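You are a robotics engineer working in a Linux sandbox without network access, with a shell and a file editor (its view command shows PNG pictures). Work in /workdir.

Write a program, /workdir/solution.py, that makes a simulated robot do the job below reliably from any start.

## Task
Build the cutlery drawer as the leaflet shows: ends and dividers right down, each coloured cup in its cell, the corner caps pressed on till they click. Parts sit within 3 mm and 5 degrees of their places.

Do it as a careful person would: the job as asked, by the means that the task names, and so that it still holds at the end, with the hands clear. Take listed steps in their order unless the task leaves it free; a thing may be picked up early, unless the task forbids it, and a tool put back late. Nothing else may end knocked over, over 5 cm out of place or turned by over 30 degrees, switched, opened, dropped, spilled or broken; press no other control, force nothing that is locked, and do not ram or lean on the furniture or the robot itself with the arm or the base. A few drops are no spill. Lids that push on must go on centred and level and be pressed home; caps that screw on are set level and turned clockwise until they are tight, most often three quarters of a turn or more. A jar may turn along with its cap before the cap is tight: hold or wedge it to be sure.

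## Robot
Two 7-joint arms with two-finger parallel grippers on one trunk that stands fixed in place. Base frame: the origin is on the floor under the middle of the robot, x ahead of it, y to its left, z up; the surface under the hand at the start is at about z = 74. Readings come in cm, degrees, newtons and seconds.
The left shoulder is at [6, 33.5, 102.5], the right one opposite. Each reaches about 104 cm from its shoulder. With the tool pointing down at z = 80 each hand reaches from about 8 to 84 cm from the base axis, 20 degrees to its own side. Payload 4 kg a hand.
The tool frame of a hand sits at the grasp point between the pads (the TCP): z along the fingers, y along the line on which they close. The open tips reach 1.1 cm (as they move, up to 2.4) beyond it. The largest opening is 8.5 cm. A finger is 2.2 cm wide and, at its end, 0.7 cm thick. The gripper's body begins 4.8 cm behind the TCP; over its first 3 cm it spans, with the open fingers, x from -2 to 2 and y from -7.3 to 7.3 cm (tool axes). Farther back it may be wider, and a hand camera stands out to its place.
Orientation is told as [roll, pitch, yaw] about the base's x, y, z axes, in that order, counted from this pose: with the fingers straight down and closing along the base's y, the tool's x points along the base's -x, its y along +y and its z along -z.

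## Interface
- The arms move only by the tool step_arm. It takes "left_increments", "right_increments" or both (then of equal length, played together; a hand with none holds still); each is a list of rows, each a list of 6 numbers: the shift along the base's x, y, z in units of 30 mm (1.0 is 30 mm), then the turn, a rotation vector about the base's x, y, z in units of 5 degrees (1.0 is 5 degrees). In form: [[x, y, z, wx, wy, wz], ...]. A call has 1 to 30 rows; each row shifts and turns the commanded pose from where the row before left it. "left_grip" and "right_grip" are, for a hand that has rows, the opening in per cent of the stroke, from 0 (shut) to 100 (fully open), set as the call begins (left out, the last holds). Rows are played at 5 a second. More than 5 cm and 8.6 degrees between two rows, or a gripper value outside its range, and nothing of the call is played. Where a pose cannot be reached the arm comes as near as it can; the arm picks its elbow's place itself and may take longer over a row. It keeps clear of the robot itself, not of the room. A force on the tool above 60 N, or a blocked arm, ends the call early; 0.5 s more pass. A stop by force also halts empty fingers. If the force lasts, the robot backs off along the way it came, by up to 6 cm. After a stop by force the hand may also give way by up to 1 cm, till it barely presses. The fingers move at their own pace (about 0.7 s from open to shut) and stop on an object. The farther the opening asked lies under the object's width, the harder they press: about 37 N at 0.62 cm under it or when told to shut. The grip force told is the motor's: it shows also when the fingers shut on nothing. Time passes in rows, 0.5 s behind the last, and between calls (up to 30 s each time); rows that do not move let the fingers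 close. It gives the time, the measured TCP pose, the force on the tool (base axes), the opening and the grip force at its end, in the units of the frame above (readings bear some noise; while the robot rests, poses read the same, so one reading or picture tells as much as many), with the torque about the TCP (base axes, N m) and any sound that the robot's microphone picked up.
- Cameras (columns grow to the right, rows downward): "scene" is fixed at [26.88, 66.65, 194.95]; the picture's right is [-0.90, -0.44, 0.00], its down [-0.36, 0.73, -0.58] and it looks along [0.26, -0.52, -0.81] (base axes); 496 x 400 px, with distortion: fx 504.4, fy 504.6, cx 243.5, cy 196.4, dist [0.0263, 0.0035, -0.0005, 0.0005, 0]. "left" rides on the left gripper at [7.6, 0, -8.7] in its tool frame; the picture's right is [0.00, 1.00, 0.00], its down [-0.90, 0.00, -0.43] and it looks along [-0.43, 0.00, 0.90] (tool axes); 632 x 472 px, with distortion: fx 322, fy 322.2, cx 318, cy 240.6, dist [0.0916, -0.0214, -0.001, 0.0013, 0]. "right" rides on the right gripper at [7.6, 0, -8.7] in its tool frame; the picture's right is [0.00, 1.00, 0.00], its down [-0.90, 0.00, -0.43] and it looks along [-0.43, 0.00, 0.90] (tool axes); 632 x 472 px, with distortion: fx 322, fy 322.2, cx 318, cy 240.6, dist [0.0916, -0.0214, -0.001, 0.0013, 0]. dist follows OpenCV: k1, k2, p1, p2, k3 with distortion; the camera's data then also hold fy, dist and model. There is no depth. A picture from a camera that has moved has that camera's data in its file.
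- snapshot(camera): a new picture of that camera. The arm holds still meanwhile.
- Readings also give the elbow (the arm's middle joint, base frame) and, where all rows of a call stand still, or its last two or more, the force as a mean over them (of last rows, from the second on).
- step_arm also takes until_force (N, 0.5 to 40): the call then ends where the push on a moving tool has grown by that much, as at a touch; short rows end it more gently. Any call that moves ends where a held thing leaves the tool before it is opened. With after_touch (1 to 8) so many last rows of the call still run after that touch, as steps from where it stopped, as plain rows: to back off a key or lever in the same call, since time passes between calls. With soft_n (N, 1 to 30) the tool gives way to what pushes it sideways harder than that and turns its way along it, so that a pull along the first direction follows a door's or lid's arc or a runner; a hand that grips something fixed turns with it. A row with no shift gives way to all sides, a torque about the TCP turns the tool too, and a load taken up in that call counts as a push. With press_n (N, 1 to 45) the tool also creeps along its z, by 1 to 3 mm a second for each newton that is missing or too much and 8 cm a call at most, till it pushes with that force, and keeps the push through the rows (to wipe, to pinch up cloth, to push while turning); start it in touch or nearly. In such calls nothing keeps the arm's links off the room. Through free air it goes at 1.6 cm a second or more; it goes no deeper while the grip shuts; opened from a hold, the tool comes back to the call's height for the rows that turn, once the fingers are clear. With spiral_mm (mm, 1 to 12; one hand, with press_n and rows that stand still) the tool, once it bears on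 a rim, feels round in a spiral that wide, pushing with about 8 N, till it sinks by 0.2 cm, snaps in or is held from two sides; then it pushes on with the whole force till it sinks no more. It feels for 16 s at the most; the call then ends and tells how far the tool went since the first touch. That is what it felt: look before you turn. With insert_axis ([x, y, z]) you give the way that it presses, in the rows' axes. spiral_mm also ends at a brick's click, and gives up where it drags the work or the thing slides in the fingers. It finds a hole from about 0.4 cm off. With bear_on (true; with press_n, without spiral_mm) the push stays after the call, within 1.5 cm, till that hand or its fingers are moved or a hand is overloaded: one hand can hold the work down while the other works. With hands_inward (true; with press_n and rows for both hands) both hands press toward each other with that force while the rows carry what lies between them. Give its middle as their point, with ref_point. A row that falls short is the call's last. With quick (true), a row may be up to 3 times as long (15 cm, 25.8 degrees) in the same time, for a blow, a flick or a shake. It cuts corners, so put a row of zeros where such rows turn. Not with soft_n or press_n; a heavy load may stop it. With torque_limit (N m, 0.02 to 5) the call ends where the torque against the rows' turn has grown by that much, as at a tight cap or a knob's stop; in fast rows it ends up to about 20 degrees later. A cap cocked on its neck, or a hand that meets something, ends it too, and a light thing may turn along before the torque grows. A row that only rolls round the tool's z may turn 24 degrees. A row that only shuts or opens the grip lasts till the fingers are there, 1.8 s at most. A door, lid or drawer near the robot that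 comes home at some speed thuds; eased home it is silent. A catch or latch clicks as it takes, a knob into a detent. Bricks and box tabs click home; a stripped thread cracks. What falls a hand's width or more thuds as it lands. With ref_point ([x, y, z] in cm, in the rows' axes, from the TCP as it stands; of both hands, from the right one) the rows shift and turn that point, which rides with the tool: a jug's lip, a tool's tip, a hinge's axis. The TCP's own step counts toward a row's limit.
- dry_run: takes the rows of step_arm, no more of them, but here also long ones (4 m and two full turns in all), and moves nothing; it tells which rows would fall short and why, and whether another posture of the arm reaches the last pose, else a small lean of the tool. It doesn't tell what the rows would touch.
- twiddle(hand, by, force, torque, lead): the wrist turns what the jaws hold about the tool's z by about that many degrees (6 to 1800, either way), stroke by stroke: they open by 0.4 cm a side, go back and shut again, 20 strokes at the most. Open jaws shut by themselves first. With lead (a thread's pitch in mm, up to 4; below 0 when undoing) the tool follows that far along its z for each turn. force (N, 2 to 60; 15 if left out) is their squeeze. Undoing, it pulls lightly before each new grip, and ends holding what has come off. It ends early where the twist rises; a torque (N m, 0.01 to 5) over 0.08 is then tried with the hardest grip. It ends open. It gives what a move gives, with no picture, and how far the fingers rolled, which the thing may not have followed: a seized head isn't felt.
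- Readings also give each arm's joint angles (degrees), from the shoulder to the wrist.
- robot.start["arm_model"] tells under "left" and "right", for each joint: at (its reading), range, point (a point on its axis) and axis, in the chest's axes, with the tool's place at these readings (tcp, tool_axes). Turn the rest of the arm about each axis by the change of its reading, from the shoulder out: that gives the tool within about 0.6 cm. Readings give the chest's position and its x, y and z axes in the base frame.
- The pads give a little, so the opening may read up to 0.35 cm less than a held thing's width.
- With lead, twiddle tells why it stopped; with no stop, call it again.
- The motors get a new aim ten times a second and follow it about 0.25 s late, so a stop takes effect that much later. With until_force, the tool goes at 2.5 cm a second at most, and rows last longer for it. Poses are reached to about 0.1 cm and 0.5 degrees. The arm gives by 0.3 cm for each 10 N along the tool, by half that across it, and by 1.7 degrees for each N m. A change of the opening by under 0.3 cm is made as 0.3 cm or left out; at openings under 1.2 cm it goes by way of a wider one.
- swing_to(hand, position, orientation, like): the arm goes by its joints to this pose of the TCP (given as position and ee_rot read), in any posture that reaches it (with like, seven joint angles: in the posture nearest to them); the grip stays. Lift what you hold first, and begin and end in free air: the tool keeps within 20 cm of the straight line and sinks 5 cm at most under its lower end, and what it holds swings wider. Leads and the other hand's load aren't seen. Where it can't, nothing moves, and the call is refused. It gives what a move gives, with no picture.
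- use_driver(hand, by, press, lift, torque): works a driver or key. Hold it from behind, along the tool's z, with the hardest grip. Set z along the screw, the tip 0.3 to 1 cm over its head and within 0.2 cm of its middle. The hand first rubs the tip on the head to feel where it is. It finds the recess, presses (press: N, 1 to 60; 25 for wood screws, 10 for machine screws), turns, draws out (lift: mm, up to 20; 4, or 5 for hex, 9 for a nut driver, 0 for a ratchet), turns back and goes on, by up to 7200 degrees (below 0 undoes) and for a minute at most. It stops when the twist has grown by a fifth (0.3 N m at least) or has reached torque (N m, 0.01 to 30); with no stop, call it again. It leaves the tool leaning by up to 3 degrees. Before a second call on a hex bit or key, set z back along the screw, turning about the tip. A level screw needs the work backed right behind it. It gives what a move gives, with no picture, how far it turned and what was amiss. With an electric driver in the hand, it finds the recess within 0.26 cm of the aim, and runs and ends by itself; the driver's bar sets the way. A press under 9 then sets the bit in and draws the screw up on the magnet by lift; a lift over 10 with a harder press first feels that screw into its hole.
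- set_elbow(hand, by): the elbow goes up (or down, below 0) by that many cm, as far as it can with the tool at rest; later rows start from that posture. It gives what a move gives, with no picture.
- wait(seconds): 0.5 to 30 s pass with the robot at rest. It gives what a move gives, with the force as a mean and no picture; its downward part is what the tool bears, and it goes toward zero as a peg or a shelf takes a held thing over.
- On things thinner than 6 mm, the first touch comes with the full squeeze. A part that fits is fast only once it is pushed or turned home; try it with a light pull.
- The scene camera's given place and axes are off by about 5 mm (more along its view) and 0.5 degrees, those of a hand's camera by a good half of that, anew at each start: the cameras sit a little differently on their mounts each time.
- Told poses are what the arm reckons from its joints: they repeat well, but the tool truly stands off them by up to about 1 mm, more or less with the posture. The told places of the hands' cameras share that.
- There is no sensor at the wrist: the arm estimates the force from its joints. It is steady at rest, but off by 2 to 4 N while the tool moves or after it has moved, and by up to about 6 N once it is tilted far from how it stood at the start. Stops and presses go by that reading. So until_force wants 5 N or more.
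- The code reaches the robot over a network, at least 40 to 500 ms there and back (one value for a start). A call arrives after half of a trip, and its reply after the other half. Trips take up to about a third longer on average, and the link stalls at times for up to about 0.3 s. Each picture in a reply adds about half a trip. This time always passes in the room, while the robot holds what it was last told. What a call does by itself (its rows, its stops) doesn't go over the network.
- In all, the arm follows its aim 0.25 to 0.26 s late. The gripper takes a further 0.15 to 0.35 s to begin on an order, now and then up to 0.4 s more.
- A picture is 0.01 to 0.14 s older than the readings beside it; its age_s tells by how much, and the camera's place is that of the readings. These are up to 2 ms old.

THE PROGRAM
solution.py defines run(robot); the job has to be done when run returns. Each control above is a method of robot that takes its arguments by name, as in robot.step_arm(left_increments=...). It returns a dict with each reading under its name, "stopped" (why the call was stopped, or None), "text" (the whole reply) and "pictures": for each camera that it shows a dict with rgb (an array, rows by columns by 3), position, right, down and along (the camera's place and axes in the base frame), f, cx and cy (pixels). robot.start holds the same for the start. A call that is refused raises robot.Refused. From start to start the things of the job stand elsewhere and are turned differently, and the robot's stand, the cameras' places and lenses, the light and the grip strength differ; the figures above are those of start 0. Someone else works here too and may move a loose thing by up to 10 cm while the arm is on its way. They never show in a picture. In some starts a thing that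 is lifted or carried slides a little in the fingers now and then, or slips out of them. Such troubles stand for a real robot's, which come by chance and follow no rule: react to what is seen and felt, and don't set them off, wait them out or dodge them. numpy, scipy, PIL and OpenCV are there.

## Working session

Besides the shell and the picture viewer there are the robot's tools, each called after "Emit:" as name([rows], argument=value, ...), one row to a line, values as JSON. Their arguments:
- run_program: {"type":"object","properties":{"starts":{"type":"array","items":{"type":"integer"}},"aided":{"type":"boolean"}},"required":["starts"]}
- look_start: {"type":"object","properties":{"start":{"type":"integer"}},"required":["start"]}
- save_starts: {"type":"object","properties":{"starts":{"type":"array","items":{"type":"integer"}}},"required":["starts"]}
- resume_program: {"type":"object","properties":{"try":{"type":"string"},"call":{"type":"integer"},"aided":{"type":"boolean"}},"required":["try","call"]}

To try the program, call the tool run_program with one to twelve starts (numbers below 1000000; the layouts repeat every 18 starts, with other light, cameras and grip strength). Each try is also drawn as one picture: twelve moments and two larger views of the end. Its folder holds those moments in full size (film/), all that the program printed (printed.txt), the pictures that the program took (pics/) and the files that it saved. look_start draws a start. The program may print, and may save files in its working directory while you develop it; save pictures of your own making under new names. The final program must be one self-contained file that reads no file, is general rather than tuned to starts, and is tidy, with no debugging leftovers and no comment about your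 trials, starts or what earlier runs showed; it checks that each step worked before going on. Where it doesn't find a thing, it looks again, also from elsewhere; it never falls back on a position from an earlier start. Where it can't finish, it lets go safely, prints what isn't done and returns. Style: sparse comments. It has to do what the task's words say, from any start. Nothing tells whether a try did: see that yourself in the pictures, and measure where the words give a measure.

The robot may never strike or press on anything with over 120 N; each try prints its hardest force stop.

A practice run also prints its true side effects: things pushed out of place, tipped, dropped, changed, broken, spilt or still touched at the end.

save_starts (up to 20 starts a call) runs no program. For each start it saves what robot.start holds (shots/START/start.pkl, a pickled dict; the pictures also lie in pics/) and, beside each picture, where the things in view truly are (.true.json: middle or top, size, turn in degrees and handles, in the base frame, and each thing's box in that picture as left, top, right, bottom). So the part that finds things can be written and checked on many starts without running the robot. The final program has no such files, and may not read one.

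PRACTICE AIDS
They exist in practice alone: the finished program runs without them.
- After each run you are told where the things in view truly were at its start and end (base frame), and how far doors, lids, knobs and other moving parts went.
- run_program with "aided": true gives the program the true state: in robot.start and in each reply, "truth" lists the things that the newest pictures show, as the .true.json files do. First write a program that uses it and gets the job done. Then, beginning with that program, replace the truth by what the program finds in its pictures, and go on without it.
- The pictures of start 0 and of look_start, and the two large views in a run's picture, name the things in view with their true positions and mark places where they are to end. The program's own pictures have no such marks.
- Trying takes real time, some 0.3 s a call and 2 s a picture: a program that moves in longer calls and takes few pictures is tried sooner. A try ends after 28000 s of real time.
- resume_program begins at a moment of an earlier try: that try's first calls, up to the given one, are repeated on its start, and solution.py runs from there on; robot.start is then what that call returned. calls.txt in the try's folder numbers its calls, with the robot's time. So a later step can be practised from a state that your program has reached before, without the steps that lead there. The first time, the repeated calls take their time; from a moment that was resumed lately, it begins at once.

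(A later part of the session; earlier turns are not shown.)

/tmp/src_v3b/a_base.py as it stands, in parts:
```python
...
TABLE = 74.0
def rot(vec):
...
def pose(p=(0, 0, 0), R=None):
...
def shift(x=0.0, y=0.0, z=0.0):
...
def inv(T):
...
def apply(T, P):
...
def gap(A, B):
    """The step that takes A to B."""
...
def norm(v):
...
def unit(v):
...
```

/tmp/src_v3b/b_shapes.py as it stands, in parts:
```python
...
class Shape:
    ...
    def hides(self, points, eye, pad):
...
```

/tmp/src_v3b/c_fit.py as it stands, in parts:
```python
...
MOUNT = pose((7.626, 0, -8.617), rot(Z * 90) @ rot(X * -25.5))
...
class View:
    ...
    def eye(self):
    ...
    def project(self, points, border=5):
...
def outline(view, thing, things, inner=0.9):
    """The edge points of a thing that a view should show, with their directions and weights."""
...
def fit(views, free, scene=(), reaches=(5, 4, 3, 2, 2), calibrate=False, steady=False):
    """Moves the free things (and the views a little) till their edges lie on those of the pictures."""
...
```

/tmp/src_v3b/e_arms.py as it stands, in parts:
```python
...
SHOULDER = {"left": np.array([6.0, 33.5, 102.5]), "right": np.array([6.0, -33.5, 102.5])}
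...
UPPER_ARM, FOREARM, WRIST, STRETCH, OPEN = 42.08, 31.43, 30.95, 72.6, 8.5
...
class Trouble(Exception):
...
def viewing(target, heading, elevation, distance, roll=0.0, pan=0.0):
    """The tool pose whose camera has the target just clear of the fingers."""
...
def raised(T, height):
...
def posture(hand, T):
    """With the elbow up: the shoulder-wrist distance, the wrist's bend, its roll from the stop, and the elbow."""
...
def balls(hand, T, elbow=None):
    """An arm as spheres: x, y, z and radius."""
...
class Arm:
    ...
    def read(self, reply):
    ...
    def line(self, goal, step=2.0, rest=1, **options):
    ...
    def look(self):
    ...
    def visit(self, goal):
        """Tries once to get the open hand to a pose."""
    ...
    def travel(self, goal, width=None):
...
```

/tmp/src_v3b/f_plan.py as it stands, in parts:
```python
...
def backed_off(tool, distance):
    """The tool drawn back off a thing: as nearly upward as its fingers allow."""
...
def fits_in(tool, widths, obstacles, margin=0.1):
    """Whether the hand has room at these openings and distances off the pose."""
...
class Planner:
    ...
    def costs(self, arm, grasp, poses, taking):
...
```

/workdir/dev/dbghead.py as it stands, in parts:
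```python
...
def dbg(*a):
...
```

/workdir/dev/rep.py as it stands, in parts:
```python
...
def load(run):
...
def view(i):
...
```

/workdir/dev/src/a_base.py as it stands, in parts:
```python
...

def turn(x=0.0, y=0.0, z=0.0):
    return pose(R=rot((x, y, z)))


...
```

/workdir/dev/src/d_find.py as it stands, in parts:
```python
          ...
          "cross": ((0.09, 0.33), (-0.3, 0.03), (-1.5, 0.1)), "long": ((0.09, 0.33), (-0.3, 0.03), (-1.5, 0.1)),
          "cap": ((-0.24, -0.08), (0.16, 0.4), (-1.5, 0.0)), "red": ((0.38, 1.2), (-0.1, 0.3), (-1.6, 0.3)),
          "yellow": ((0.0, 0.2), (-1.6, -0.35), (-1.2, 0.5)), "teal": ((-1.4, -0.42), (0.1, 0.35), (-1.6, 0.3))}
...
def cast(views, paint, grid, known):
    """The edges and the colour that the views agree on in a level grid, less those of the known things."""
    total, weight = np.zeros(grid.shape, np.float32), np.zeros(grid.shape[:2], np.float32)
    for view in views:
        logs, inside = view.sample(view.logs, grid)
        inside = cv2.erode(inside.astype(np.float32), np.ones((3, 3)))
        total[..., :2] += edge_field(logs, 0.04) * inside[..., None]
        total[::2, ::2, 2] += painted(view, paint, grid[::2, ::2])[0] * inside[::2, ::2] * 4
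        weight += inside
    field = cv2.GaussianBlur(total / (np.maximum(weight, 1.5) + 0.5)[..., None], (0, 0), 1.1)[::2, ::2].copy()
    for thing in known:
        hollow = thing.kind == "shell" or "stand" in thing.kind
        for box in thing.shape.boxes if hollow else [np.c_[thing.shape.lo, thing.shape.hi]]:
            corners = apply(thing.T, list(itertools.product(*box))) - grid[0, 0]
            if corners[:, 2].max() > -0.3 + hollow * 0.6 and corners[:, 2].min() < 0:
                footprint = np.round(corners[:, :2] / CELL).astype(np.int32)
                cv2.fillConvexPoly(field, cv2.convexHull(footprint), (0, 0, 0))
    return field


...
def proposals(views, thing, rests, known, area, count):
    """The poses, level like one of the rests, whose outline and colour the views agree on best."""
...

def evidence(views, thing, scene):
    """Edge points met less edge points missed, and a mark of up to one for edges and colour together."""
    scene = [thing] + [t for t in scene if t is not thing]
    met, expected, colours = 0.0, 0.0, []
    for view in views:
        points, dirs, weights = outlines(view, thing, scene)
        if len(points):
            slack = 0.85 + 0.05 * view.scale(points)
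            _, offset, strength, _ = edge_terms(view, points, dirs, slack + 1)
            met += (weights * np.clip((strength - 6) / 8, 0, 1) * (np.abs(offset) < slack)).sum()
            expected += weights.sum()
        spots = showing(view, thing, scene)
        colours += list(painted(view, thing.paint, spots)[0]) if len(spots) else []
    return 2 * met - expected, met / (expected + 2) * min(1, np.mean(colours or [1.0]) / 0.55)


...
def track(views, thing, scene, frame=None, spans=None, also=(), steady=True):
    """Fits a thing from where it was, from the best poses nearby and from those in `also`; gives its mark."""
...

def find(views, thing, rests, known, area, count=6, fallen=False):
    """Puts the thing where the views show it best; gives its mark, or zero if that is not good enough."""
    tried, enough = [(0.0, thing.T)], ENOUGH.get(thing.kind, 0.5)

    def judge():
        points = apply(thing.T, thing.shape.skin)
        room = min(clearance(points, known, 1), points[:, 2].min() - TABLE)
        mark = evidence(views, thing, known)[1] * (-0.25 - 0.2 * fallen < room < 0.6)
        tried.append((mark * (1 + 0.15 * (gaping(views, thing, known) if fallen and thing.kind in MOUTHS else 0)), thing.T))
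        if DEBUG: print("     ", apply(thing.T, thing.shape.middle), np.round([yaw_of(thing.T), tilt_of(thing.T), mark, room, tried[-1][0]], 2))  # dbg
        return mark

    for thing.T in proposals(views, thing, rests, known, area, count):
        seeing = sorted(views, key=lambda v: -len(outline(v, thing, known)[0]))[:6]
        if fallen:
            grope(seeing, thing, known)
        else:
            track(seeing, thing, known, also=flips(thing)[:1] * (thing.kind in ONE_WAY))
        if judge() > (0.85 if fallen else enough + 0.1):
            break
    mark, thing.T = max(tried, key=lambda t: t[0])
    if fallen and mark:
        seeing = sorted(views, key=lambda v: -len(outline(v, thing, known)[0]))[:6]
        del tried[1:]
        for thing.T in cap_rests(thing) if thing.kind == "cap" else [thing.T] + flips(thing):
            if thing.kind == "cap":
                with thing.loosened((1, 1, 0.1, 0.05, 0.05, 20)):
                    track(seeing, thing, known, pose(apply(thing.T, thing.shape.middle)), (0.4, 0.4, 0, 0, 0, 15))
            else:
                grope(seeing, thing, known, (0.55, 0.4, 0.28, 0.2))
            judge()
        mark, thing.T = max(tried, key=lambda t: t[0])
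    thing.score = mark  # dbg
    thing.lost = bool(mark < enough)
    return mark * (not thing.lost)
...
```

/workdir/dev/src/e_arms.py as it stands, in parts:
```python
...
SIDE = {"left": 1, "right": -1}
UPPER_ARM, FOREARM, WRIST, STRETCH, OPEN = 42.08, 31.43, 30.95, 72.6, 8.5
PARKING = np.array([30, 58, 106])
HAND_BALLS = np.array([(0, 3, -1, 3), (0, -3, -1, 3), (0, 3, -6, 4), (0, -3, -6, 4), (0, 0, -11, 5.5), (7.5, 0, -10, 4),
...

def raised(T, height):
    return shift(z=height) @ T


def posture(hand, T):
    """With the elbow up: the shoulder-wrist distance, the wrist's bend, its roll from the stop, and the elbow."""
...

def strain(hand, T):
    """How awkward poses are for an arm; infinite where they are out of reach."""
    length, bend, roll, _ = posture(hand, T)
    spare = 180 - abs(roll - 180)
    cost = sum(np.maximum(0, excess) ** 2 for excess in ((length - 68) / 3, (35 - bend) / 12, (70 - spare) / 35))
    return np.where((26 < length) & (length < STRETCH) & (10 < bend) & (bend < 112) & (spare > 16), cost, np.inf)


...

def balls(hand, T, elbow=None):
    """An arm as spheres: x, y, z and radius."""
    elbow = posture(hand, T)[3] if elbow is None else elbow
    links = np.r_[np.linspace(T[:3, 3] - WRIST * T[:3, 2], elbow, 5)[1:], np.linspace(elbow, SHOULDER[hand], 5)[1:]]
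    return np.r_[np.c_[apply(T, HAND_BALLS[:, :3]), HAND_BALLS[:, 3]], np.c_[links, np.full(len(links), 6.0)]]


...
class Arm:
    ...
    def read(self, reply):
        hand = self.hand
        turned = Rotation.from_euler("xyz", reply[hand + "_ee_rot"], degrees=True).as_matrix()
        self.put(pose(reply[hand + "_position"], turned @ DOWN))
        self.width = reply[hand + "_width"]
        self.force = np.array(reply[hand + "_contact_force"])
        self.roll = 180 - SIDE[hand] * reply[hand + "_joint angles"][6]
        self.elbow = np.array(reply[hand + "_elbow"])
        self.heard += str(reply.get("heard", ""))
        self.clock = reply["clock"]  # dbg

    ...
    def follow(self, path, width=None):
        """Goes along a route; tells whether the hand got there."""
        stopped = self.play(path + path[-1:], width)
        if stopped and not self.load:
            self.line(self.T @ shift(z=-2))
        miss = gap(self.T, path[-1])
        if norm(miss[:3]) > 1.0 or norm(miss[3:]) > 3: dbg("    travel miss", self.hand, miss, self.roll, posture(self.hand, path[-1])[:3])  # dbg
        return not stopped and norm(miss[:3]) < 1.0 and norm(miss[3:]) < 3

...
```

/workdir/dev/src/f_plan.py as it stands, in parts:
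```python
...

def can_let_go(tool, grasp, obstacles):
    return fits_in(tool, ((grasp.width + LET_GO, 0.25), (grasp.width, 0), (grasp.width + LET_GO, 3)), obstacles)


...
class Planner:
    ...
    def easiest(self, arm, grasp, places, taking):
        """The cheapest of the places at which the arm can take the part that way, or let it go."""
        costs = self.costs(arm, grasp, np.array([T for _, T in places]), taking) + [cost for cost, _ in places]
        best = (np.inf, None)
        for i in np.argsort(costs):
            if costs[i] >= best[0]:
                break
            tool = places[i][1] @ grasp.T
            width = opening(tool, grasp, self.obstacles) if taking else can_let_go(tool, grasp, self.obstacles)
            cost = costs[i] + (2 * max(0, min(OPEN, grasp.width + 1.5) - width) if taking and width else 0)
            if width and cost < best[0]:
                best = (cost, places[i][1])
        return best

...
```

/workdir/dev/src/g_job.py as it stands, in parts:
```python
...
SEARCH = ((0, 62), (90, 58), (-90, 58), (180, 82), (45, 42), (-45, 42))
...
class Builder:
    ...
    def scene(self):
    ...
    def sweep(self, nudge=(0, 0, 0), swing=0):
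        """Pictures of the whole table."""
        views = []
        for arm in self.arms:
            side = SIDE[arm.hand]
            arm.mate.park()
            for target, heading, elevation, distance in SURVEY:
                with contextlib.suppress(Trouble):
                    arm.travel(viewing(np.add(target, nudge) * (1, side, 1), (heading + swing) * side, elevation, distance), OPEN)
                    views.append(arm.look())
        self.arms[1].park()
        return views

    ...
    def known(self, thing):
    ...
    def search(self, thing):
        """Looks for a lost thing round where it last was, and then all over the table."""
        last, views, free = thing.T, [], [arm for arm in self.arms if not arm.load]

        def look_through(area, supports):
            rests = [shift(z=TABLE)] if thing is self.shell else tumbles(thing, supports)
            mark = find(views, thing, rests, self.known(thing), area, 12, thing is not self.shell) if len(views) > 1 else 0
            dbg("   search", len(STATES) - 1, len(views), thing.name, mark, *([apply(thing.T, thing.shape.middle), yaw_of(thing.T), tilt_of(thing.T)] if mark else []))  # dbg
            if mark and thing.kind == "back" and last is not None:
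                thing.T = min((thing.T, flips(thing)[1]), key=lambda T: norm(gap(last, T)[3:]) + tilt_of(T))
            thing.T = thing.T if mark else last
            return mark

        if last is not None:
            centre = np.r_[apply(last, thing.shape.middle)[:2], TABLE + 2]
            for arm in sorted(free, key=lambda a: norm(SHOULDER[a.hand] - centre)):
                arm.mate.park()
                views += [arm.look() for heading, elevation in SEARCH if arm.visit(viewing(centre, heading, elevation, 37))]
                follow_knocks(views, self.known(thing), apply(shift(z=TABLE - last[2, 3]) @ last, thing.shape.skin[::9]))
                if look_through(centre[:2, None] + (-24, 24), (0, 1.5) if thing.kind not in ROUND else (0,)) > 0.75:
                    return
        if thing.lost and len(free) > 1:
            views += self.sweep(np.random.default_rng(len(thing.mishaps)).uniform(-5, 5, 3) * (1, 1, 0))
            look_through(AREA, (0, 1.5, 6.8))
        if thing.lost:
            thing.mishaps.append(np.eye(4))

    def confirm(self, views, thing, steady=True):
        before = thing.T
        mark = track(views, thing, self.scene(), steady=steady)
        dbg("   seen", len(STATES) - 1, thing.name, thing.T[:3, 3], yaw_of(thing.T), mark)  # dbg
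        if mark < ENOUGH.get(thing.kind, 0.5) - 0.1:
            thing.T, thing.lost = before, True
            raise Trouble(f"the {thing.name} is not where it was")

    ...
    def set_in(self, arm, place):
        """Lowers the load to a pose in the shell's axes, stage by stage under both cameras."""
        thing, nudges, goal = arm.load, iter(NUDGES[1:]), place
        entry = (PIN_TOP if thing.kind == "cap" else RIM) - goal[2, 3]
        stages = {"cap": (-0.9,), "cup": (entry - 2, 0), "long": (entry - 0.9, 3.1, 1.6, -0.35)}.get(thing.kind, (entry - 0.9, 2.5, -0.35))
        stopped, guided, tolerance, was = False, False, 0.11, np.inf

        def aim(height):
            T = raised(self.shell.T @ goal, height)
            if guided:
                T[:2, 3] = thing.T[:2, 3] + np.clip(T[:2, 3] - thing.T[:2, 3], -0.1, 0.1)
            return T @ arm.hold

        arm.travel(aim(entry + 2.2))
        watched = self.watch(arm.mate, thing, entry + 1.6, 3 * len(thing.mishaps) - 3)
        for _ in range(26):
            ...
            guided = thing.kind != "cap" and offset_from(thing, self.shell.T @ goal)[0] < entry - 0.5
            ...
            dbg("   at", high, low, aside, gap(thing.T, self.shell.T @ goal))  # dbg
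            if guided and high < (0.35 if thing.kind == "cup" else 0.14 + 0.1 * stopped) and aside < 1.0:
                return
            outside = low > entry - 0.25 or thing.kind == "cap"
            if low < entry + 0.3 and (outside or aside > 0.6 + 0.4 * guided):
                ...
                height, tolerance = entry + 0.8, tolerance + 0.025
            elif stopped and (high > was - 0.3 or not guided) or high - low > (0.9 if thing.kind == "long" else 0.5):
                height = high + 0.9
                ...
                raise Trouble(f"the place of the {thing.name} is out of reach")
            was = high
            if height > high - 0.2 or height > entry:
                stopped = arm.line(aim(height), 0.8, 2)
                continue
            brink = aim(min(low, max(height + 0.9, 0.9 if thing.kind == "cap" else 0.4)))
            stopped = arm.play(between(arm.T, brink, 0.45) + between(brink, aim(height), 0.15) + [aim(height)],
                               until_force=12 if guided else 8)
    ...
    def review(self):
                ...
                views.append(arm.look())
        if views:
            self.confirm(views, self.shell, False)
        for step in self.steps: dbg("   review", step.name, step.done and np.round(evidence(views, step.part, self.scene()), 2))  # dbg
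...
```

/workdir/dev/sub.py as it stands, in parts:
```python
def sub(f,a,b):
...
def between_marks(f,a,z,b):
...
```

View /workdir/pics/z.png

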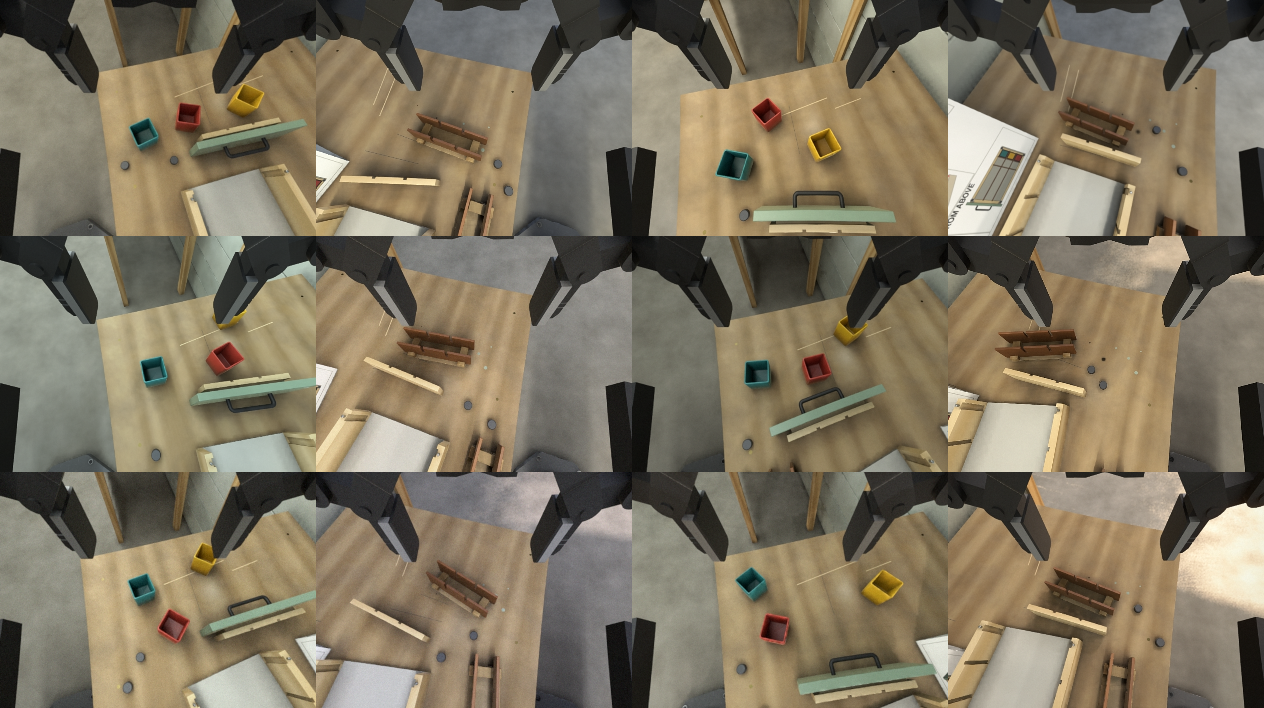

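```bash
cd /workdir/dev; python3 - <<'EOF'
exec(open('rep.py').read())
ims=[]
for r in sorted(glob.glob('../runs/03[123]*')):
    load(os.path.basename(r)); best=None
    for i,f in enumerate(FILES):
        p=json.load(open(f[:-4]+'.json')); 
        s=np.dot(p['along'],unit(np.array([-0.15,1,-0.3])))+p['position'][1]/300
        if best is None or s>best[0]: best=(s,i)
    ims.append((best[0],r,best[1]))
out=[]
for s,r,i in sorted(ims)[::-1][:6]:
    load(os.path.basename(r)); v=view(i); im=v.picture['rgb'][:,:,::-1].copy(); print(r,i,v.eye[:3,3],v.eye[:3,2])
    for x in (30,50):
      for y in (70,90,110):
        uv=v.project(np.array([(x,y,z) for z in np.arange(0,141,10.)]))[0].astype(int)
        for k,u in enumerate(uv): cv2.circle(im,tuple(map(int,u)),2,(0,255,0) if y==70 else (0,0,255) if y==90 else (255,0,0),-1)
    out.append(np.ascontiguousarray(im[::-1,::-1]))
cv2.imwrite('/workdir/pics/z.png',np.vstack([np.hstack(out[i:i+3]) for i in range(0,6,3)]))
EOF
```

```text
../runs/031_start55 136 [48.417 34.289 92.32 ] [ 0.036  0.938 -0.346]
../runs/033_start71 271 [64.659 14.285 88.075] [-0.077  0.939 -0.336]
../runs/032_start63 27 [66.127  3.704 98.424] [-0.303  0.856 -0.418]
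../runs/032_start65 175 [72.615 -4.333 95.683] [-0.097  0.933 -0.345]
../runs/033_start68 150 [67.185 -0.058 98.979] [-0.288  0.865 -0.412]
../runs/031_start59 206 [53.473 -3.616 99.032] [-0.28   0.868 -0.41 ]
```

View /workdir/pics/z.png

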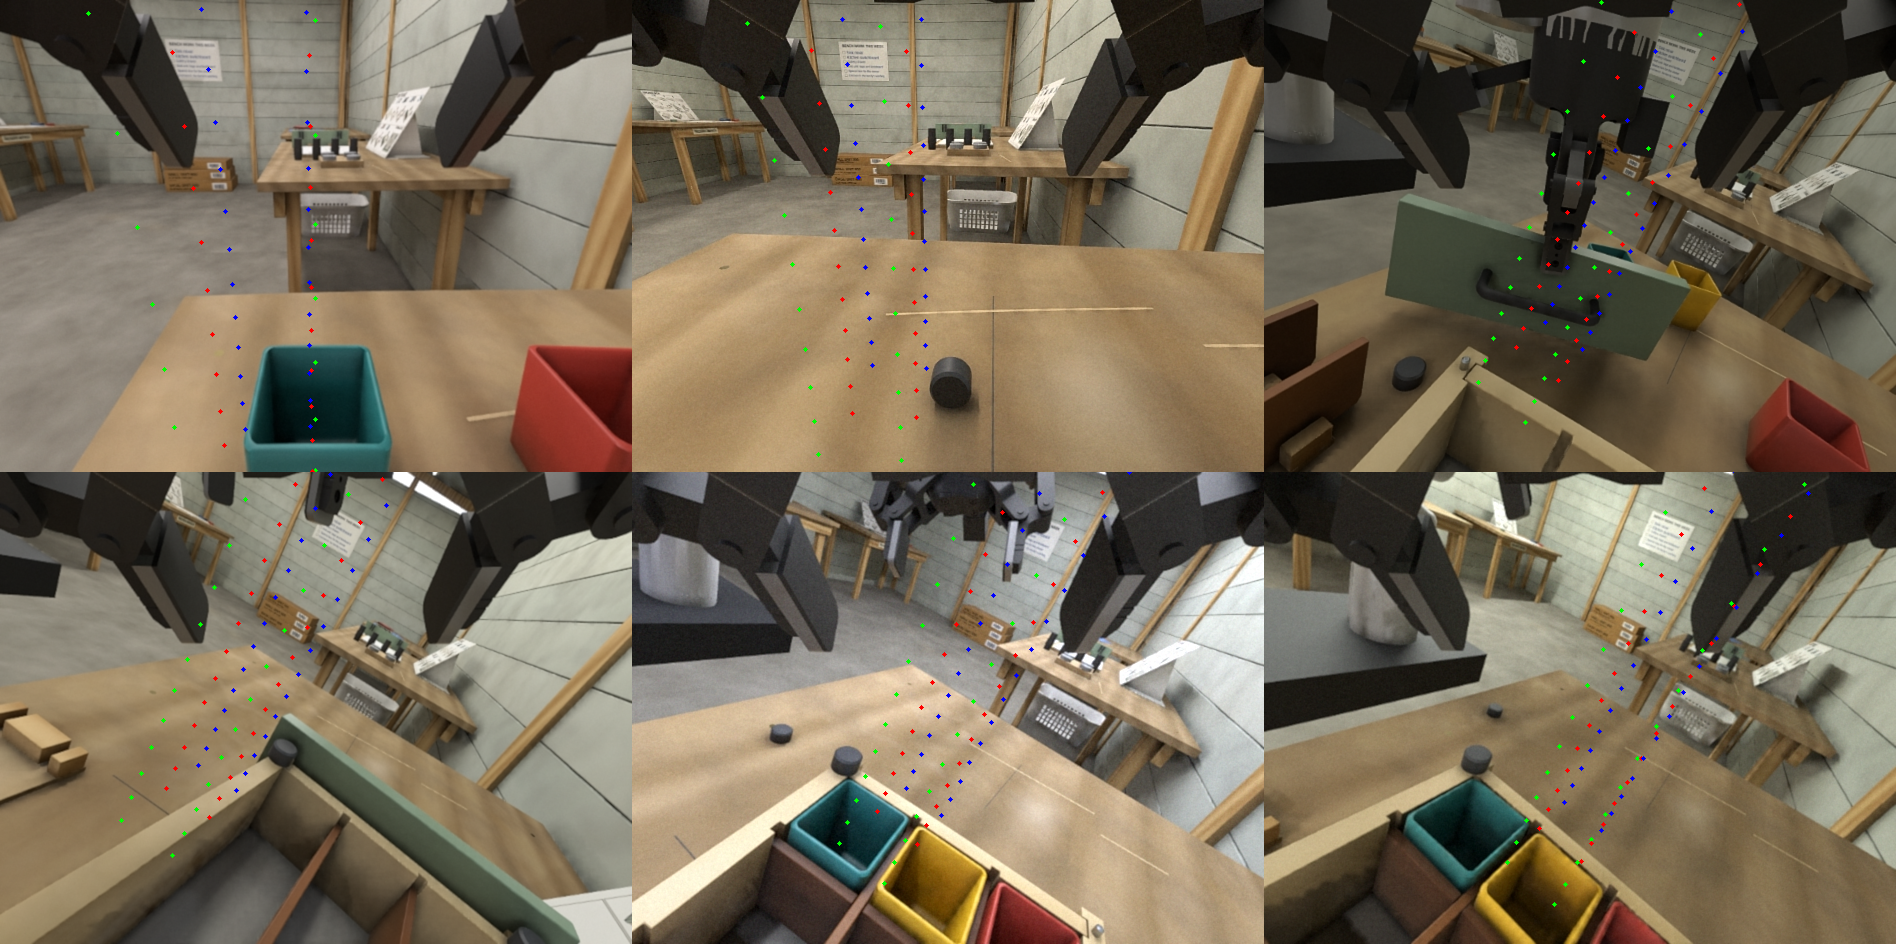

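```bash
cd /workdir/dev; cp -r src /tmp/src_v3c; cat > /tmp/e4.py <<'EOF'
exec(open('sub.py').read())
# masks, last pose, colour weight, bedding
sub(D,'''        hollow = thing.kind == "shell" or "stand" in thing.kind''','''        hollow = thing.kind in ("shell", "front", "long stand", "short stand")''')
sub(D,'''def evidence(views, thing, scene):
    """Edge points met less edge points missed, and a mark of up to one for edges and colour together."""''','''def evidence(views, thing, scene, hue=0.25):
    """Edge points met less edge points missed, and a mark of up to one in which the colour has a share."""''')
sub(D,'met / (expected + 2) * min(1, np.mean(colours or [1.0]) / 0.55)','met / (expected + 2) * (1 - hue * max(0, 1 - np.mean(colours or [1.0]) / 0.55))')
sub(D,'mark = evidence(views, thing, known)[1] * (-0.25','mark = evidence(views, thing, known, 1.0)[1] * (-0.25')
sub(D,'"cap": ((-0.24, -0.08), (0.16, 0.4), (-1.5, 0.0))','"cap": ((-0.24, -0.06), (0.14, 0.4), (-1.5, 0.0))')
sub(D,'''    for thing.T in proposals(views, thing, rests, known, area, count):
        seeing =''','''    starts = proposals(views, thing, rests, known, area, count)
    if fallen and thing.T is not None and thing.T[2, 3] < TABLE + 1.2:
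        starts.insert(0, thing.T)
    for thing.T in starts:
        seeing =''')
sub(D,'''        mark, thing.T = max(tried, key=lambda t: t[0])
    thing.score''','''        mark, thing.T = max(tried, key=lambda t: t[0])
        if thing.kind != "cap" and (flat := bedded(thing)) is not None:
            thing.T, tried = flat, [(mark - 0.08, thing.T)]
            fit(seeing, [thing], known, (3, 2, 2), steady=True)
            judge()
            mark, thing.T = max(tried, key=lambda t: t[0])
    thing.score''')
sub(D,'def find(views, thing, rests','''def bedded(thing):
    """The pose flat on the table that a thing is very near to, if any."""
    R, centre = thing.T[:3, :3], apply(thing.T, thing.shape.middle)
    axis = np.abs(R[2]).argmax()
    level = rot(np.degrees(np.cross(R[:, axis] * np.sign(R[2, axis]), Z)))
    T = pose(centre, level @ R) @ shift(*-thing.shape.middle)
    height = apply(T, thing.shape.skin)[:, 2].min() - TABLE
    return raised(T, -height) if abs(R[2, axis]) > 0.997 and -0.7 < height < 0.35 else None


def find(views, thing, rests''')
sub(E,'''def raised(T, height):
    return shift(z=height) @ T


''','')
sub(A,'def turn(','''def raised(T, height):
    return shift(z=height) @ T


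def turn(''')
# shoulder singularity
sub(E,'PARKING = np.array([30, 58, 106])','PARKING = np.array([31, 70, 100])')
between_marks(E,'def strain(hand','def balls(','''def reach_limits(height):
    """How near and how far the wrist may be at that height over the shoulder; nearer, the upper arm tips over."""
    return STOOP + np.sqrt(np.maximum(FOREARM ** 2 - (UPPER_ARM - 1 - height) ** 2, 0)), np.sqrt(np.maximum(STRETCH ** 2 - height ** 2, 0))


def strain(hand, T):
    """How awkward poses are for an arm; infinite where they are out of reach."""
    length, bend, roll, _ = posture(hand, T)
    span = T[..., :3, 3] - WRIST * T[..., :3, 2] - SHOULDER[hand]
    cramp = reach_limits(span[..., 2])[0] - np.linalg.norm(span[..., :2], axis=-1)
    spare = 180 - abs(roll - 180)
    excesses = ((length - 68) / 3, (35 - bend) / 12, (70 - spare) / 35, (cramp + 2) / 4)
    cost = sum(np.maximum(0, excess) ** 2 for excess in excesses)
    return np.where((26 < length) & (length < STRETCH) & (cramp < 6) & (10 < bend) & (bend < 112) & (spare > 16), cost, np.inf)


def within_reach(hand, T):
    span = T[:3, 3] - WRIST * T[:3, 2] - SHOULDER[hand]
    near, far = reach_limits(span[2])
    return shift(*unit(span[:2]) * (np.clip(norm(span[:2]), near, far - 0.01) - norm(span[:2]))) @ T


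''')
sub(E,'UPPER_ARM, FOREARM, WRIST, STRETCH, OPEN = 42.08, 31.43, 30.95, 72.6, 8.5','UPPER_ARM, FOREARM, WRIST, STRETCH, STOOP, OPEN = 42.08, 31.43, 30.95, 72.6, 9.0, 8.5')
sub(E,'''        self.clock = reply["clock"]  # dbg''','''        self.clock, self.joints = reply["clock"], np.array(reply[hand + "_joint angles"])  # dbg''')
sub(E,'''        miss = gap(self.T, path[-1])
''','''        miss = gap(self.T, path[-1])
        if norm(self.elbow - posture(self.hand, self.T)[3]) > 18 or self.joints[1] < 5: dbg("    elbow off", self.hand, self.clock, self.elbow, posture(self.hand, self.T)[3], self.joints, self.T[:3, 3])  # dbg
''')
sub(G,'''                    arm.travel(viewing(np.add(target, nudge) * (1, side, 1), (heading + swing) * side, elevation, distance), OPEN)
''','''                    T = viewing(np.add(target, nudge) * (1, side, 1), (heading + swing) * side, elevation, distance)
                    arm.travel(within_reach(arm.hand, T), OPEN)
''')
sub(G,'''                views += [arm.look() for heading, elevation in SEARCH if arm.visit(viewing(centre, heading, elevation, 37))]''',
'''                views += [arm.look() for way in SEARCH if arm.visit(within_reach(arm.hand, viewing(centre, *way, 37)))]''')
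# hidden things
sub(G,'''        before = thing.T
        mark = track(views, thing, self.scene(), steady=steady)''','''        before = thing.T
        if sum(len(outline(view, thing, self.scene())[0]) for view in views) < 12:
            return
        mark = track(views, thing, self.scene(), steady=steady)''')
sub(G,'''        if views:
            self.confirm(views, self.shell, False)''','''        self.confirm(views, self.shell, False)''')
sub(F,'''            cost = costs[i] + (2 * max(0, min(OPEN, grasp.width + 1.5) - width) if taking and width else 0)
''','''            cost = costs[i]
            if taking and width:
                cost += 2 * max(0, min(OPEN, grasp.width + 1.5) - width) + 3 * blind(tool, self.obstacles)
''')
sub(F,'def can_let_go(','''def blind(tool, obstacles):
    """Whether something hides the place of a grip from the hand's camera as it comes near."""
    spot, eye = apply(tool, [Z * 1.2]), apply(backed_off(tool, 3), MOUNT[:3, 3])
    return any(t.shape.hides(apply(inv(t.T), spot), apply(inv(t.T), eye), 0.0)[0] for t in obstacles)


def can_let_go(''')
# set_in
sub(G,'stopped, guided, tolerance, was = False, False, 0.11, np.inf','stopped, guided, tolerance, was, balks = False, False, 0.11, np.inf, 0')
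sub(G,'''            if guided and high < (0.35 if thing.kind == "cup" else 0.14 + 0.1 * stopped) and aside < 1.0:
                return
''','''            balked = high > was - 0.3
            balks += balked
            if guided and high < (0.35 if thing.kind == "cup" else 0.14) + 0.1 * (stopped or balked) and aside < 1.0:
                return
            if not fits_in(self.shell.T @ place @ arm.hold, ((arm.width, 0),), self.known(thing), -0.1):
                raise Trouble(f"the {thing.name} has slid too far in the fingers")
            if balks > 5:
                break
''')
sub(G,'elif stopped and (high > was - 0.3 or not guided) or high - low','elif balked or stopped and not guided or high - low')
sub(G,'''            was = high
            if height > high - 0.2 or height > entry:
                stopped = arm.line(aim(height), 0.8, 2)
                continue
''','''            if height > high - 0.2 or height > entry:
                stopped, was = arm.line(aim(height), 0.8, 2), np.inf
                continue
            was = high
''')
EOF
python3 /tmp/e4.py; ./mk.sh; grep -n "def set_in" -A58 src/g_job.py | tail -42; cat t12.py | head -50; cat d1.py
```

```text
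251-            guided = thing.kind != "cap" and offset_from(thing, self.shell.T @ goal)[0] < entry - 0.5
252-            self.measure(arm, watched, 0.1 if guided else 1.0)
253-            high, low, aside = offset_from(thing, self.shell.T @ goal)
254-            dbg("   at", high, low, aside, gap(thing.T, self.shell.T @ goal))  # dbg
255-            balked = high > was - 0.3
256-            balks += balked
257-            if guided and high < (0.35 if thing.kind == "cup" else 0.14) + 0.1 * (stopped or balked) and aside < 1.0:
258-                return
259-            if not fits_in(self.shell.T @ place @ arm.hold, ((arm.width, 0),), self.known(thing), -0.1):
260-                raise Trouble(f"the {thing.name} has slid too far in the fingers")
261-            if balks > 5:
262-                break
263-            outside = low > entry - 0.25 or thing.kind == "cap"
264-            if low < entry + 0.3 and (outside or aside > 0.6 + 0.4 * guided):
265-                arm.line(raised(arm.T, entry + 0.8 - low), 0.8)
266-                goal, guided = shift(*next(nudges, NUDGES[0])) @ place, False
267-                height = entry + 0.8
268-            elif outside and high < entry + 1.3 and aside < tolerance and high - low < 2 * tolerance:
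269-                height = stages[0]
270-            elif outside:
271-                height, tolerance = entry + 0.8, tolerance + 0.025
272-            elif balked or stopped and not guided or high - low > (0.9 if thing.kind == "long" else 0.5):
273-                height = high + 0.9
274-            else:
275-                height = next(h for h in stages if h < low - 0.6 or h == stages[-1])
276-            if posture(arm.hand, aim(height))[0] > STRETCH + 0.7:
277-                raise Trouble(f"the place of the {thing.name} is out of reach")
278-            if height > high - 0.2 or height > entry:
279-                stopped, was = arm.line(aim(height), 0.8, 2), np.inf
280-                continue
281-            was = high
282-            brink = aim(min(low, max(height + 0.9, 0.9 if thing.kind == "cap" else 0.4)))
283-            stopped = arm.play(between(arm.T, brink, 0.45) + between(brink, aim(height), 0.15) + [aim(height)],
284-                               until_force=12 if guided else 8)
285-            if thing.kind == "cap": dbg("   cap at", offset_from(thing, self.shell.T @ goal))  # dbg
286-            if thing.kind == "cap" and ("snap" in arm.heard or offset_from(thing, self.shell.T @ goal)[0] < 0.3):
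287-                return
288-        raise Trouble(f"the {thing.name} does not go in")
289-
290-    def let_go(self, arm):
291-        arm.load = None
292-        arm.grip(arm.grasp.width + LET_GO)
exec(open('rep.py').read())
class FA:
    def __init__(s,h,things): s.hand=h; s.things=things; s.load=None
def spots_of(W):
    hull=Delaunay(np.vstack([apply(w.T,w.shape.corners)[:,:2] for w in W if w.kind!='leaflet' and w.T is not None]))
    spots=np.stack(np.meshgrid(np.arange(18,102,4.),np.arange(-74,66,4.)),-1).reshape(-1,2); return spots[hull.find_simplex(spots)>=0]
def chain(arms,t,seat,spots):
    s=''
    for a in arms: a.load=None
    for _ in range(5):
        m=Planner(arms,t).plan(release_poses(t,seat),spots)
        if m.cost==np.inf: return s+' INF'
        tool=m.goal@m.grasp.T
        s+=f" {m.arm.hand[0]}{m.cost:.1f}"+('' if m.grasp.seats else f'[w{m.grasp.width} l{tilt_of(m.start@m.grasp.T@turn(x=180)):.0f}]')+(f"l{tilt_of(tool@turn(x=180)):.0f}" if tilt_of(tool@turn(x=180))>20 else '')
        t.T=m.goal
        for a in arms: a.load=None
        if m.end=='seat': return s
        s+=f">{m.end}{m.goal[:3,3].round().astype(int)}"
        if m.end=='air': b=[a for a in arms if a is not m.arm][0]; b.load=t; b.grasp=m.onward; b.hold=m.onward.T
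    return s+' LOOP'
SEATS=[(s.paint,s.seat) for s in steps_of(CUPS)]
if sys.argv[1]=='fell':
  for f in sorted(glob.glob('/tmp/fell_*'))[int(sys.argv[2])::2]:
    fr,k=pickle.load(open(f,'rb')); W=thaw(fr); t=W[k]; t0=time.time()
    if tilt_of(t.T)<3 and t.kind in ROUND: continue
    seat=[s for p,s in SEATS if p==t.paint][0]
    print(f[10:-4],t.name,round(tilt_of(t.T)),apply(t.T,t.shape.middle).round(),chain([FA(h,W) for h in HANDS],t,W[0].T@seat,spots_of(W)),'t',round(time.time()-t0,1),flush=True)
else:
  for L in eval(sys.argv[1]):
    t0=time.time(); W=[t for t in thaw(pickle.load(open(f'/tmp/found{L}.pkl','rb'))) if t.kind!='cap']+[w for w in truth(L) if w.kind=='cap']
    arms=[FA(h,W) for h in HANDS]; shell=W[0]; left=list(W); out=[]; spots=spots_of(W)
    for paint,seat in SEATS:
        c=[t for t in left if t.paint==paint]
        if not c: out.append(paint+' none'); continue
        t=min(c,key=lambda t:Planner(arms,t).plan(release_poses(t,shell.T@seat),[]).cost) if len(c)>1 else c[0]
        out.append(paint[:3]+chain(arms,t,shell.T@seat,spots)); t.T=shell.T@seat; left.remove(t)
    print(L,np.round(shell.T[:2,3]),round(yaw_of(shell.T)),' '.join(out),'t',round(time.time()-t0),flush=True)
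exec(open('rep.py').read())
DEBUG=len(sys.argv)>3
ims=[]
for s in eval(sys.argv[1]):
    load(f'025_start{s}'); done={}
    for k,at,a,b in pickle.load(open(f'../runs/025_start{s}/drops.pkl','rb')):
        W=thaw(ST[a]['things']); t=W[k]
        if t.kind not in sys.argv[2].split(',') and sys.argv[2]!='all': continue
        for j,T in done.items(): W[j].T=T; W[j].lost=False
        vs=[view(i) for i in range(a,b)]; known=[w for w in W if not w.lost]; t0=time.time()
        B=[w.T for w in known]; follow_knocks(vs,known,apply(standing(*at[:2,3],yaw_of(at)),t.shape.skin[::9])); print([(w.name,w.lost,gap(b,w.T).round(1)) for w,b in zip(known,B) if w.T is not b or w.lost] or '',end=''); known=[w for w in known if not w.lost]
        ok=find(vs,t,tumbles(t,(0,1.5) if t.kind in('long','cross','back') else (0,)),known,at[:2,3,None]+(-22,22),12,True)
        if ok: done[k]=t.T
        print(s,a,t.name,ok,round(t.score,2),apply(t.T,t.shape.middle).round(1),round(yaw_of(t.T)),round(tilt_of(t.T)),'t',round(time.time()-t0,1),flush=True)
        c=apply(t.T,t.shape.middle); v=max(vs,key=lambda v:len(outline(v,t,known)[0])); sz={'cap':50,'cup':130,'long':380}.get(t.kind,260)
        im=cv2.resize(crop(v,[t],known+[t],c,sz,200/sz),(200,200)); cv2.putText(im,f'{s} {a} {t.score:.2f} {tilt_of(t.T):.0f}',(3,15),0,0.5,(255,0,0),1); ims.append(im)
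        if ok: pickle.dump((freeze(W),k),open(f'/tmp/fell_{s}_{a}.pkl','wb'))
sheet(ims,min(8,len(ims)),'../pics/z'+os.environ.get('Z','')+'.png')
```

```bash
cd /workdir/dev; python3 - <<'EOF'
import glob,re,numpy as np
for f in sorted(glob.glob('../runs/0[23]*/log.txt')):
    step='';n=0
    for l in open(f):
        if l.startswith('=='): step=l[3:30].split('clock')[0]
        if 'gripped' in l: n=0
        m=re.match(r'\s+in hand (\S+) \[(.*?)\]',l)
        if m:
            g=np.array(m.group(2).split(),float); n+=1
            if len(g)==6 and np.abs(g[:3]).max()>0.33: print(f[8:19],step,n,m.group(1),g)
EOF
```

```text
024_start37 3 a cross divider  1 0.91 [ 0.04 -0.01 -0.71 -0.22 -0.3   0.21]
024_start37 7 the yellow cup  1 0.74 [ 0.07 -0.15 -0.46 -2.54 -0.17  0.61]
024_start37 7 the yellow cup  3 0.7 [-0.05 -0.03  0.7   3.36  0.36 -0.62]
024_start37 9 the red cup  1 0.75 [ 0.04 -0.06 -0.34 -0.86 -0.69  0.05]
024_start37 11 a corner cap  1 0.77 [ 0.03 -0.4  -0.27  0.19  0.01 -0.  ]
024_start37 13 a corner cap  2 0.65 [ 0.03 -0.54 -0.5   0.41 -0.39  0.  ]
024_start37 13 a corner cap  4 0.79 [-0.02  0.5   0.43  0.02  0.08 -0.  ]
024_start38 12 a corner cap  3 0.82 [ 0.36  1.24 -0.36 -0.15  0.54  0.  ]
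024_start38 12 a corner cap  15 0.69 [-0.4  -0.65  0.21 -0.42 -0.09 -0.  ]
024_start40 1 the front  1 0.9 [-0.17 -0.08 -0.66 -0.63  1.04  0.11]
024_start40 3 a cross divider  1 0.92 [-0.01 -0.03 -0.72 -0.34  0.4   0.  ]
024_start40 10 a corner cap  3 0.67 [-0.19  0.57 -0.7  -0.48  0.35 -0.  ]
024_start40 12 a corner cap  12 0.81 [-0.36 -0.13 -0.89 -0.5   0.48  0.  ]
024_start41 13 a corner cap  3 0.63 [ 0.02  0.21 -0.97 -0.61  0.07 -0.  ]
024_start42 1 the front  1 0.37 [ 0.38  0.73 -1.25  6.41 -3.23  0.19]
024_start42 1 the front  1 0.76 [-0.06  0.17 -0.66  1.17  0.44 -0.1 ]
024_start42 3 a cross divider  1 0.73 [-0.05 -0.04 -0.59 -0.33  0.02 -0.  ]
024_start42 3 a cross divider  2 0.7 [ 0.01  0.02 -0.44  0.13 -0.24 -0.  ]
024_start42 3 a cross divider  3 0.56 [-0.01 -0.02  0.47 -0.2   0.24 -0.13]
024_start42 6 the teal cup  1 0.87 [ 0.39  0.03 -0.04  0.22 -3.02 -0.07]
024_start42 7 the yellow cup  4 0.42 [-0.38  0.    0.05 -0.2   6.08 -0.03]
024_start42 10 a corner cap  4 0.85 [-0.   -0.57 -0.52  0.47 -0.62  0.  ]
024_start43 1 the front  3 0.82 [-0.39  0.08  0.03  0.7   3.26  0.05]
026_start44 4 a long divider  12 0.87 [-0.01 -0.02 -0.47 -1.73 -0.01  0.22]
026_start44 4 a long divider  13 0.87 [ 0.01  0.02  0.42  1.86  0.01 -0.08]
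026_start44 4 a long divider  16 0.92 [-0.02 -0.02 -0.52 -1.53  0.01  0.16]
026_start44 4 a long divider  17 0.86 [ 0.02  0.2   0.53  1.24  0.05 -0.2 ]
026_start44 4 a long divider  23 0.93 [-0.01 -0.02 -0.52 -1.53 -0.02  0.09]
026_start44 4 a long divider  24 0.96 [ 0.01 -0.01  0.5   1.56  0.01 -0.14]
026_start44 6 a long divider  59 0.92 [-0.   -0.02 -0.36 -4.21  0.15 -0.1 ]
026_start44 6 a long divider  69 0.94 [ 0.03  0.57 -0.74 -5.72  0.22  0.09]
026_start44 6 a long divider  70 0.93 [ 0.    0.01  0.36 -1.01  0.04 -0.16]
026_start44 6 a long divider  74 0.94 [ 0.03  0.94 -0.5  -6.52  0.23  0.08]
026_start44 7 a long divider  79 0.53 [ 0.11 -0.16 -0.6   0.04 -0.66  0.14]
026_start44 7 a long divider  7 0.9 [ 0.01 -0.03 -0.51 -2.49 -0.16  0.26]
026_start44 7 a long divider  20 0.83 [ 0.02  0.58 -0.09  2.51 -0.14 -0.15]
026_start44 7 a long divider  23 0.67 [-0.01  0.11 -0.42  0.69 -0.12 -0.16]
026_start44 8 a long divider  27 0.9 [ 0.03 -0.02  0.67  2.08  0.04 -0.01]
026_start44 8 a long divider  46 0.84 [-0.01 -0.03 -0.41 -3.94  0.13 -0.05]
026_start44 9 a long divider  58 0.86 [-0.02 -0.38 -0.03 -1.86  0.23  0.02]
026_start44 9 a long divider  62 0.87 [-0.03 -0.38 -0.02 -1.82  0.23 -0.03]
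026_start44 9 a long divider  75 0.88 [-0.02 -0.56 -0.   -0.29 -0.08 -0.06]
026_start44 10 a long divider  79 0.93 [-1.55  0.02 -0.22  0.35  1.54  0.13]
026_start44 10 a long divider  8 0.89 [-0.03 -0.74 -0.08 -1.89  0.1  -0.03]
026_start47 6 the teal cup  4 0.53 [-0.42  0.01 -0.28  1.04  4.51 -0.45]
030_start44 1 the back  1 0.92 [ 0.13 -0.01 -0.38 -0.47 -0.54 -0.02]
030_start44 6 a long divider  1 0.83 [ 0.06  0.41 -0.04 -0.07 -0.5  -0.05]
030_start44 6 a long divider  6 0.77 [-0.01 -0.38  0.03  0.01 -0.03  0.03]
030_start44 6 a long divider  9 0.78 [-0.02 -0.45 -0.   -1.95  0.15  0.03]
030_start44 6 a long divider  10 0.82 [ 0.03  0.37  0.03  0.02 -0.24 -0.01]
030_start44 6 a long divider  13 0.79 [-0.03 -0.43  0.01 -0.    0.14 -0.  ]
030_start44 6 a long divider  15 0.72 [ 0.01  0.38 -0.01  0.01 -0.01 -0.  ]
030_start44 6 a long divider  16 0.83 [-0.01 -0.61 -0.01 -0.05 -0.15 -0.  ]
030_start44 6 a long divider  18 0.78 [-0.02 -0.43 -0.01 -2.01  0.13  0.01]
030_start44 6 a long divider  20 0.79 [-0.01 -0.35  0.01 -2.08  0.07  0.1 ]
030_start44 7 a long divider  38 0.86 [ 0.01  0.37 -0.   -0.09 -0.02 -0.05]
030_start44 7 a long divider  45 0.85 [-0.01 -0.44  0.   -2.1   0.04  0.04]
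030_start44 7 a long divider  50 0.91 [ 0.02  0.45  0.    0.01 -0.09  0.02]
030_start44 7 a long divider  52 0.87 [-0.02 -0.49  0.02 -1.72  0.1  -0.02]
030_start44 11 the yellow cup  1 0.97 [-0.01 -0.24  0.34 -3.14  0.05 -0.02]
031_start58 6 a long divider  3 0.96 [-0.03 -0.03 -0.67 -0.76  0.25  0.03]
032_start60 7 the teal cup  1 0.94 [-0.35 -0.04  0.32 -0.52  0.52 -0.48]
033_start66 0 the back  1 0.88 [-0.05 -0.06 -0.48 -0.84 -0.03 -0.12]
033_start66 2 a cross divider  1 0.94 [ 0.1  -0.01 -0.77 -0.29  0.1  -0.12]
033_start66 6 the teal cup  1 0.88 [ 0.25  0.04  0.37  0.76 -3.65 -0.3 ]
033_start66 10 the red cup  1 0.82 [ 0.11  0.13  0.34  2.44 -0.43  0.1 ]
033_start69 4 a long divider  1 0.87 [ 0.02 -0.36 -0.03  0.03 -0.58  0.01]
033_start71 6 the teal cup  2 0.82 [ 0.09  0.01  0.7   0.15 -1.71  0.06]
033_start71 8 the yellow cup  1 0.7 [ 0.07  0.05  0.42  0.48 -0.76 -0.1 ]
033_start71 10 the red cup  1 0.79 [ 0.18  0.01  0.38 -0.18 -2.03  0.29]
```

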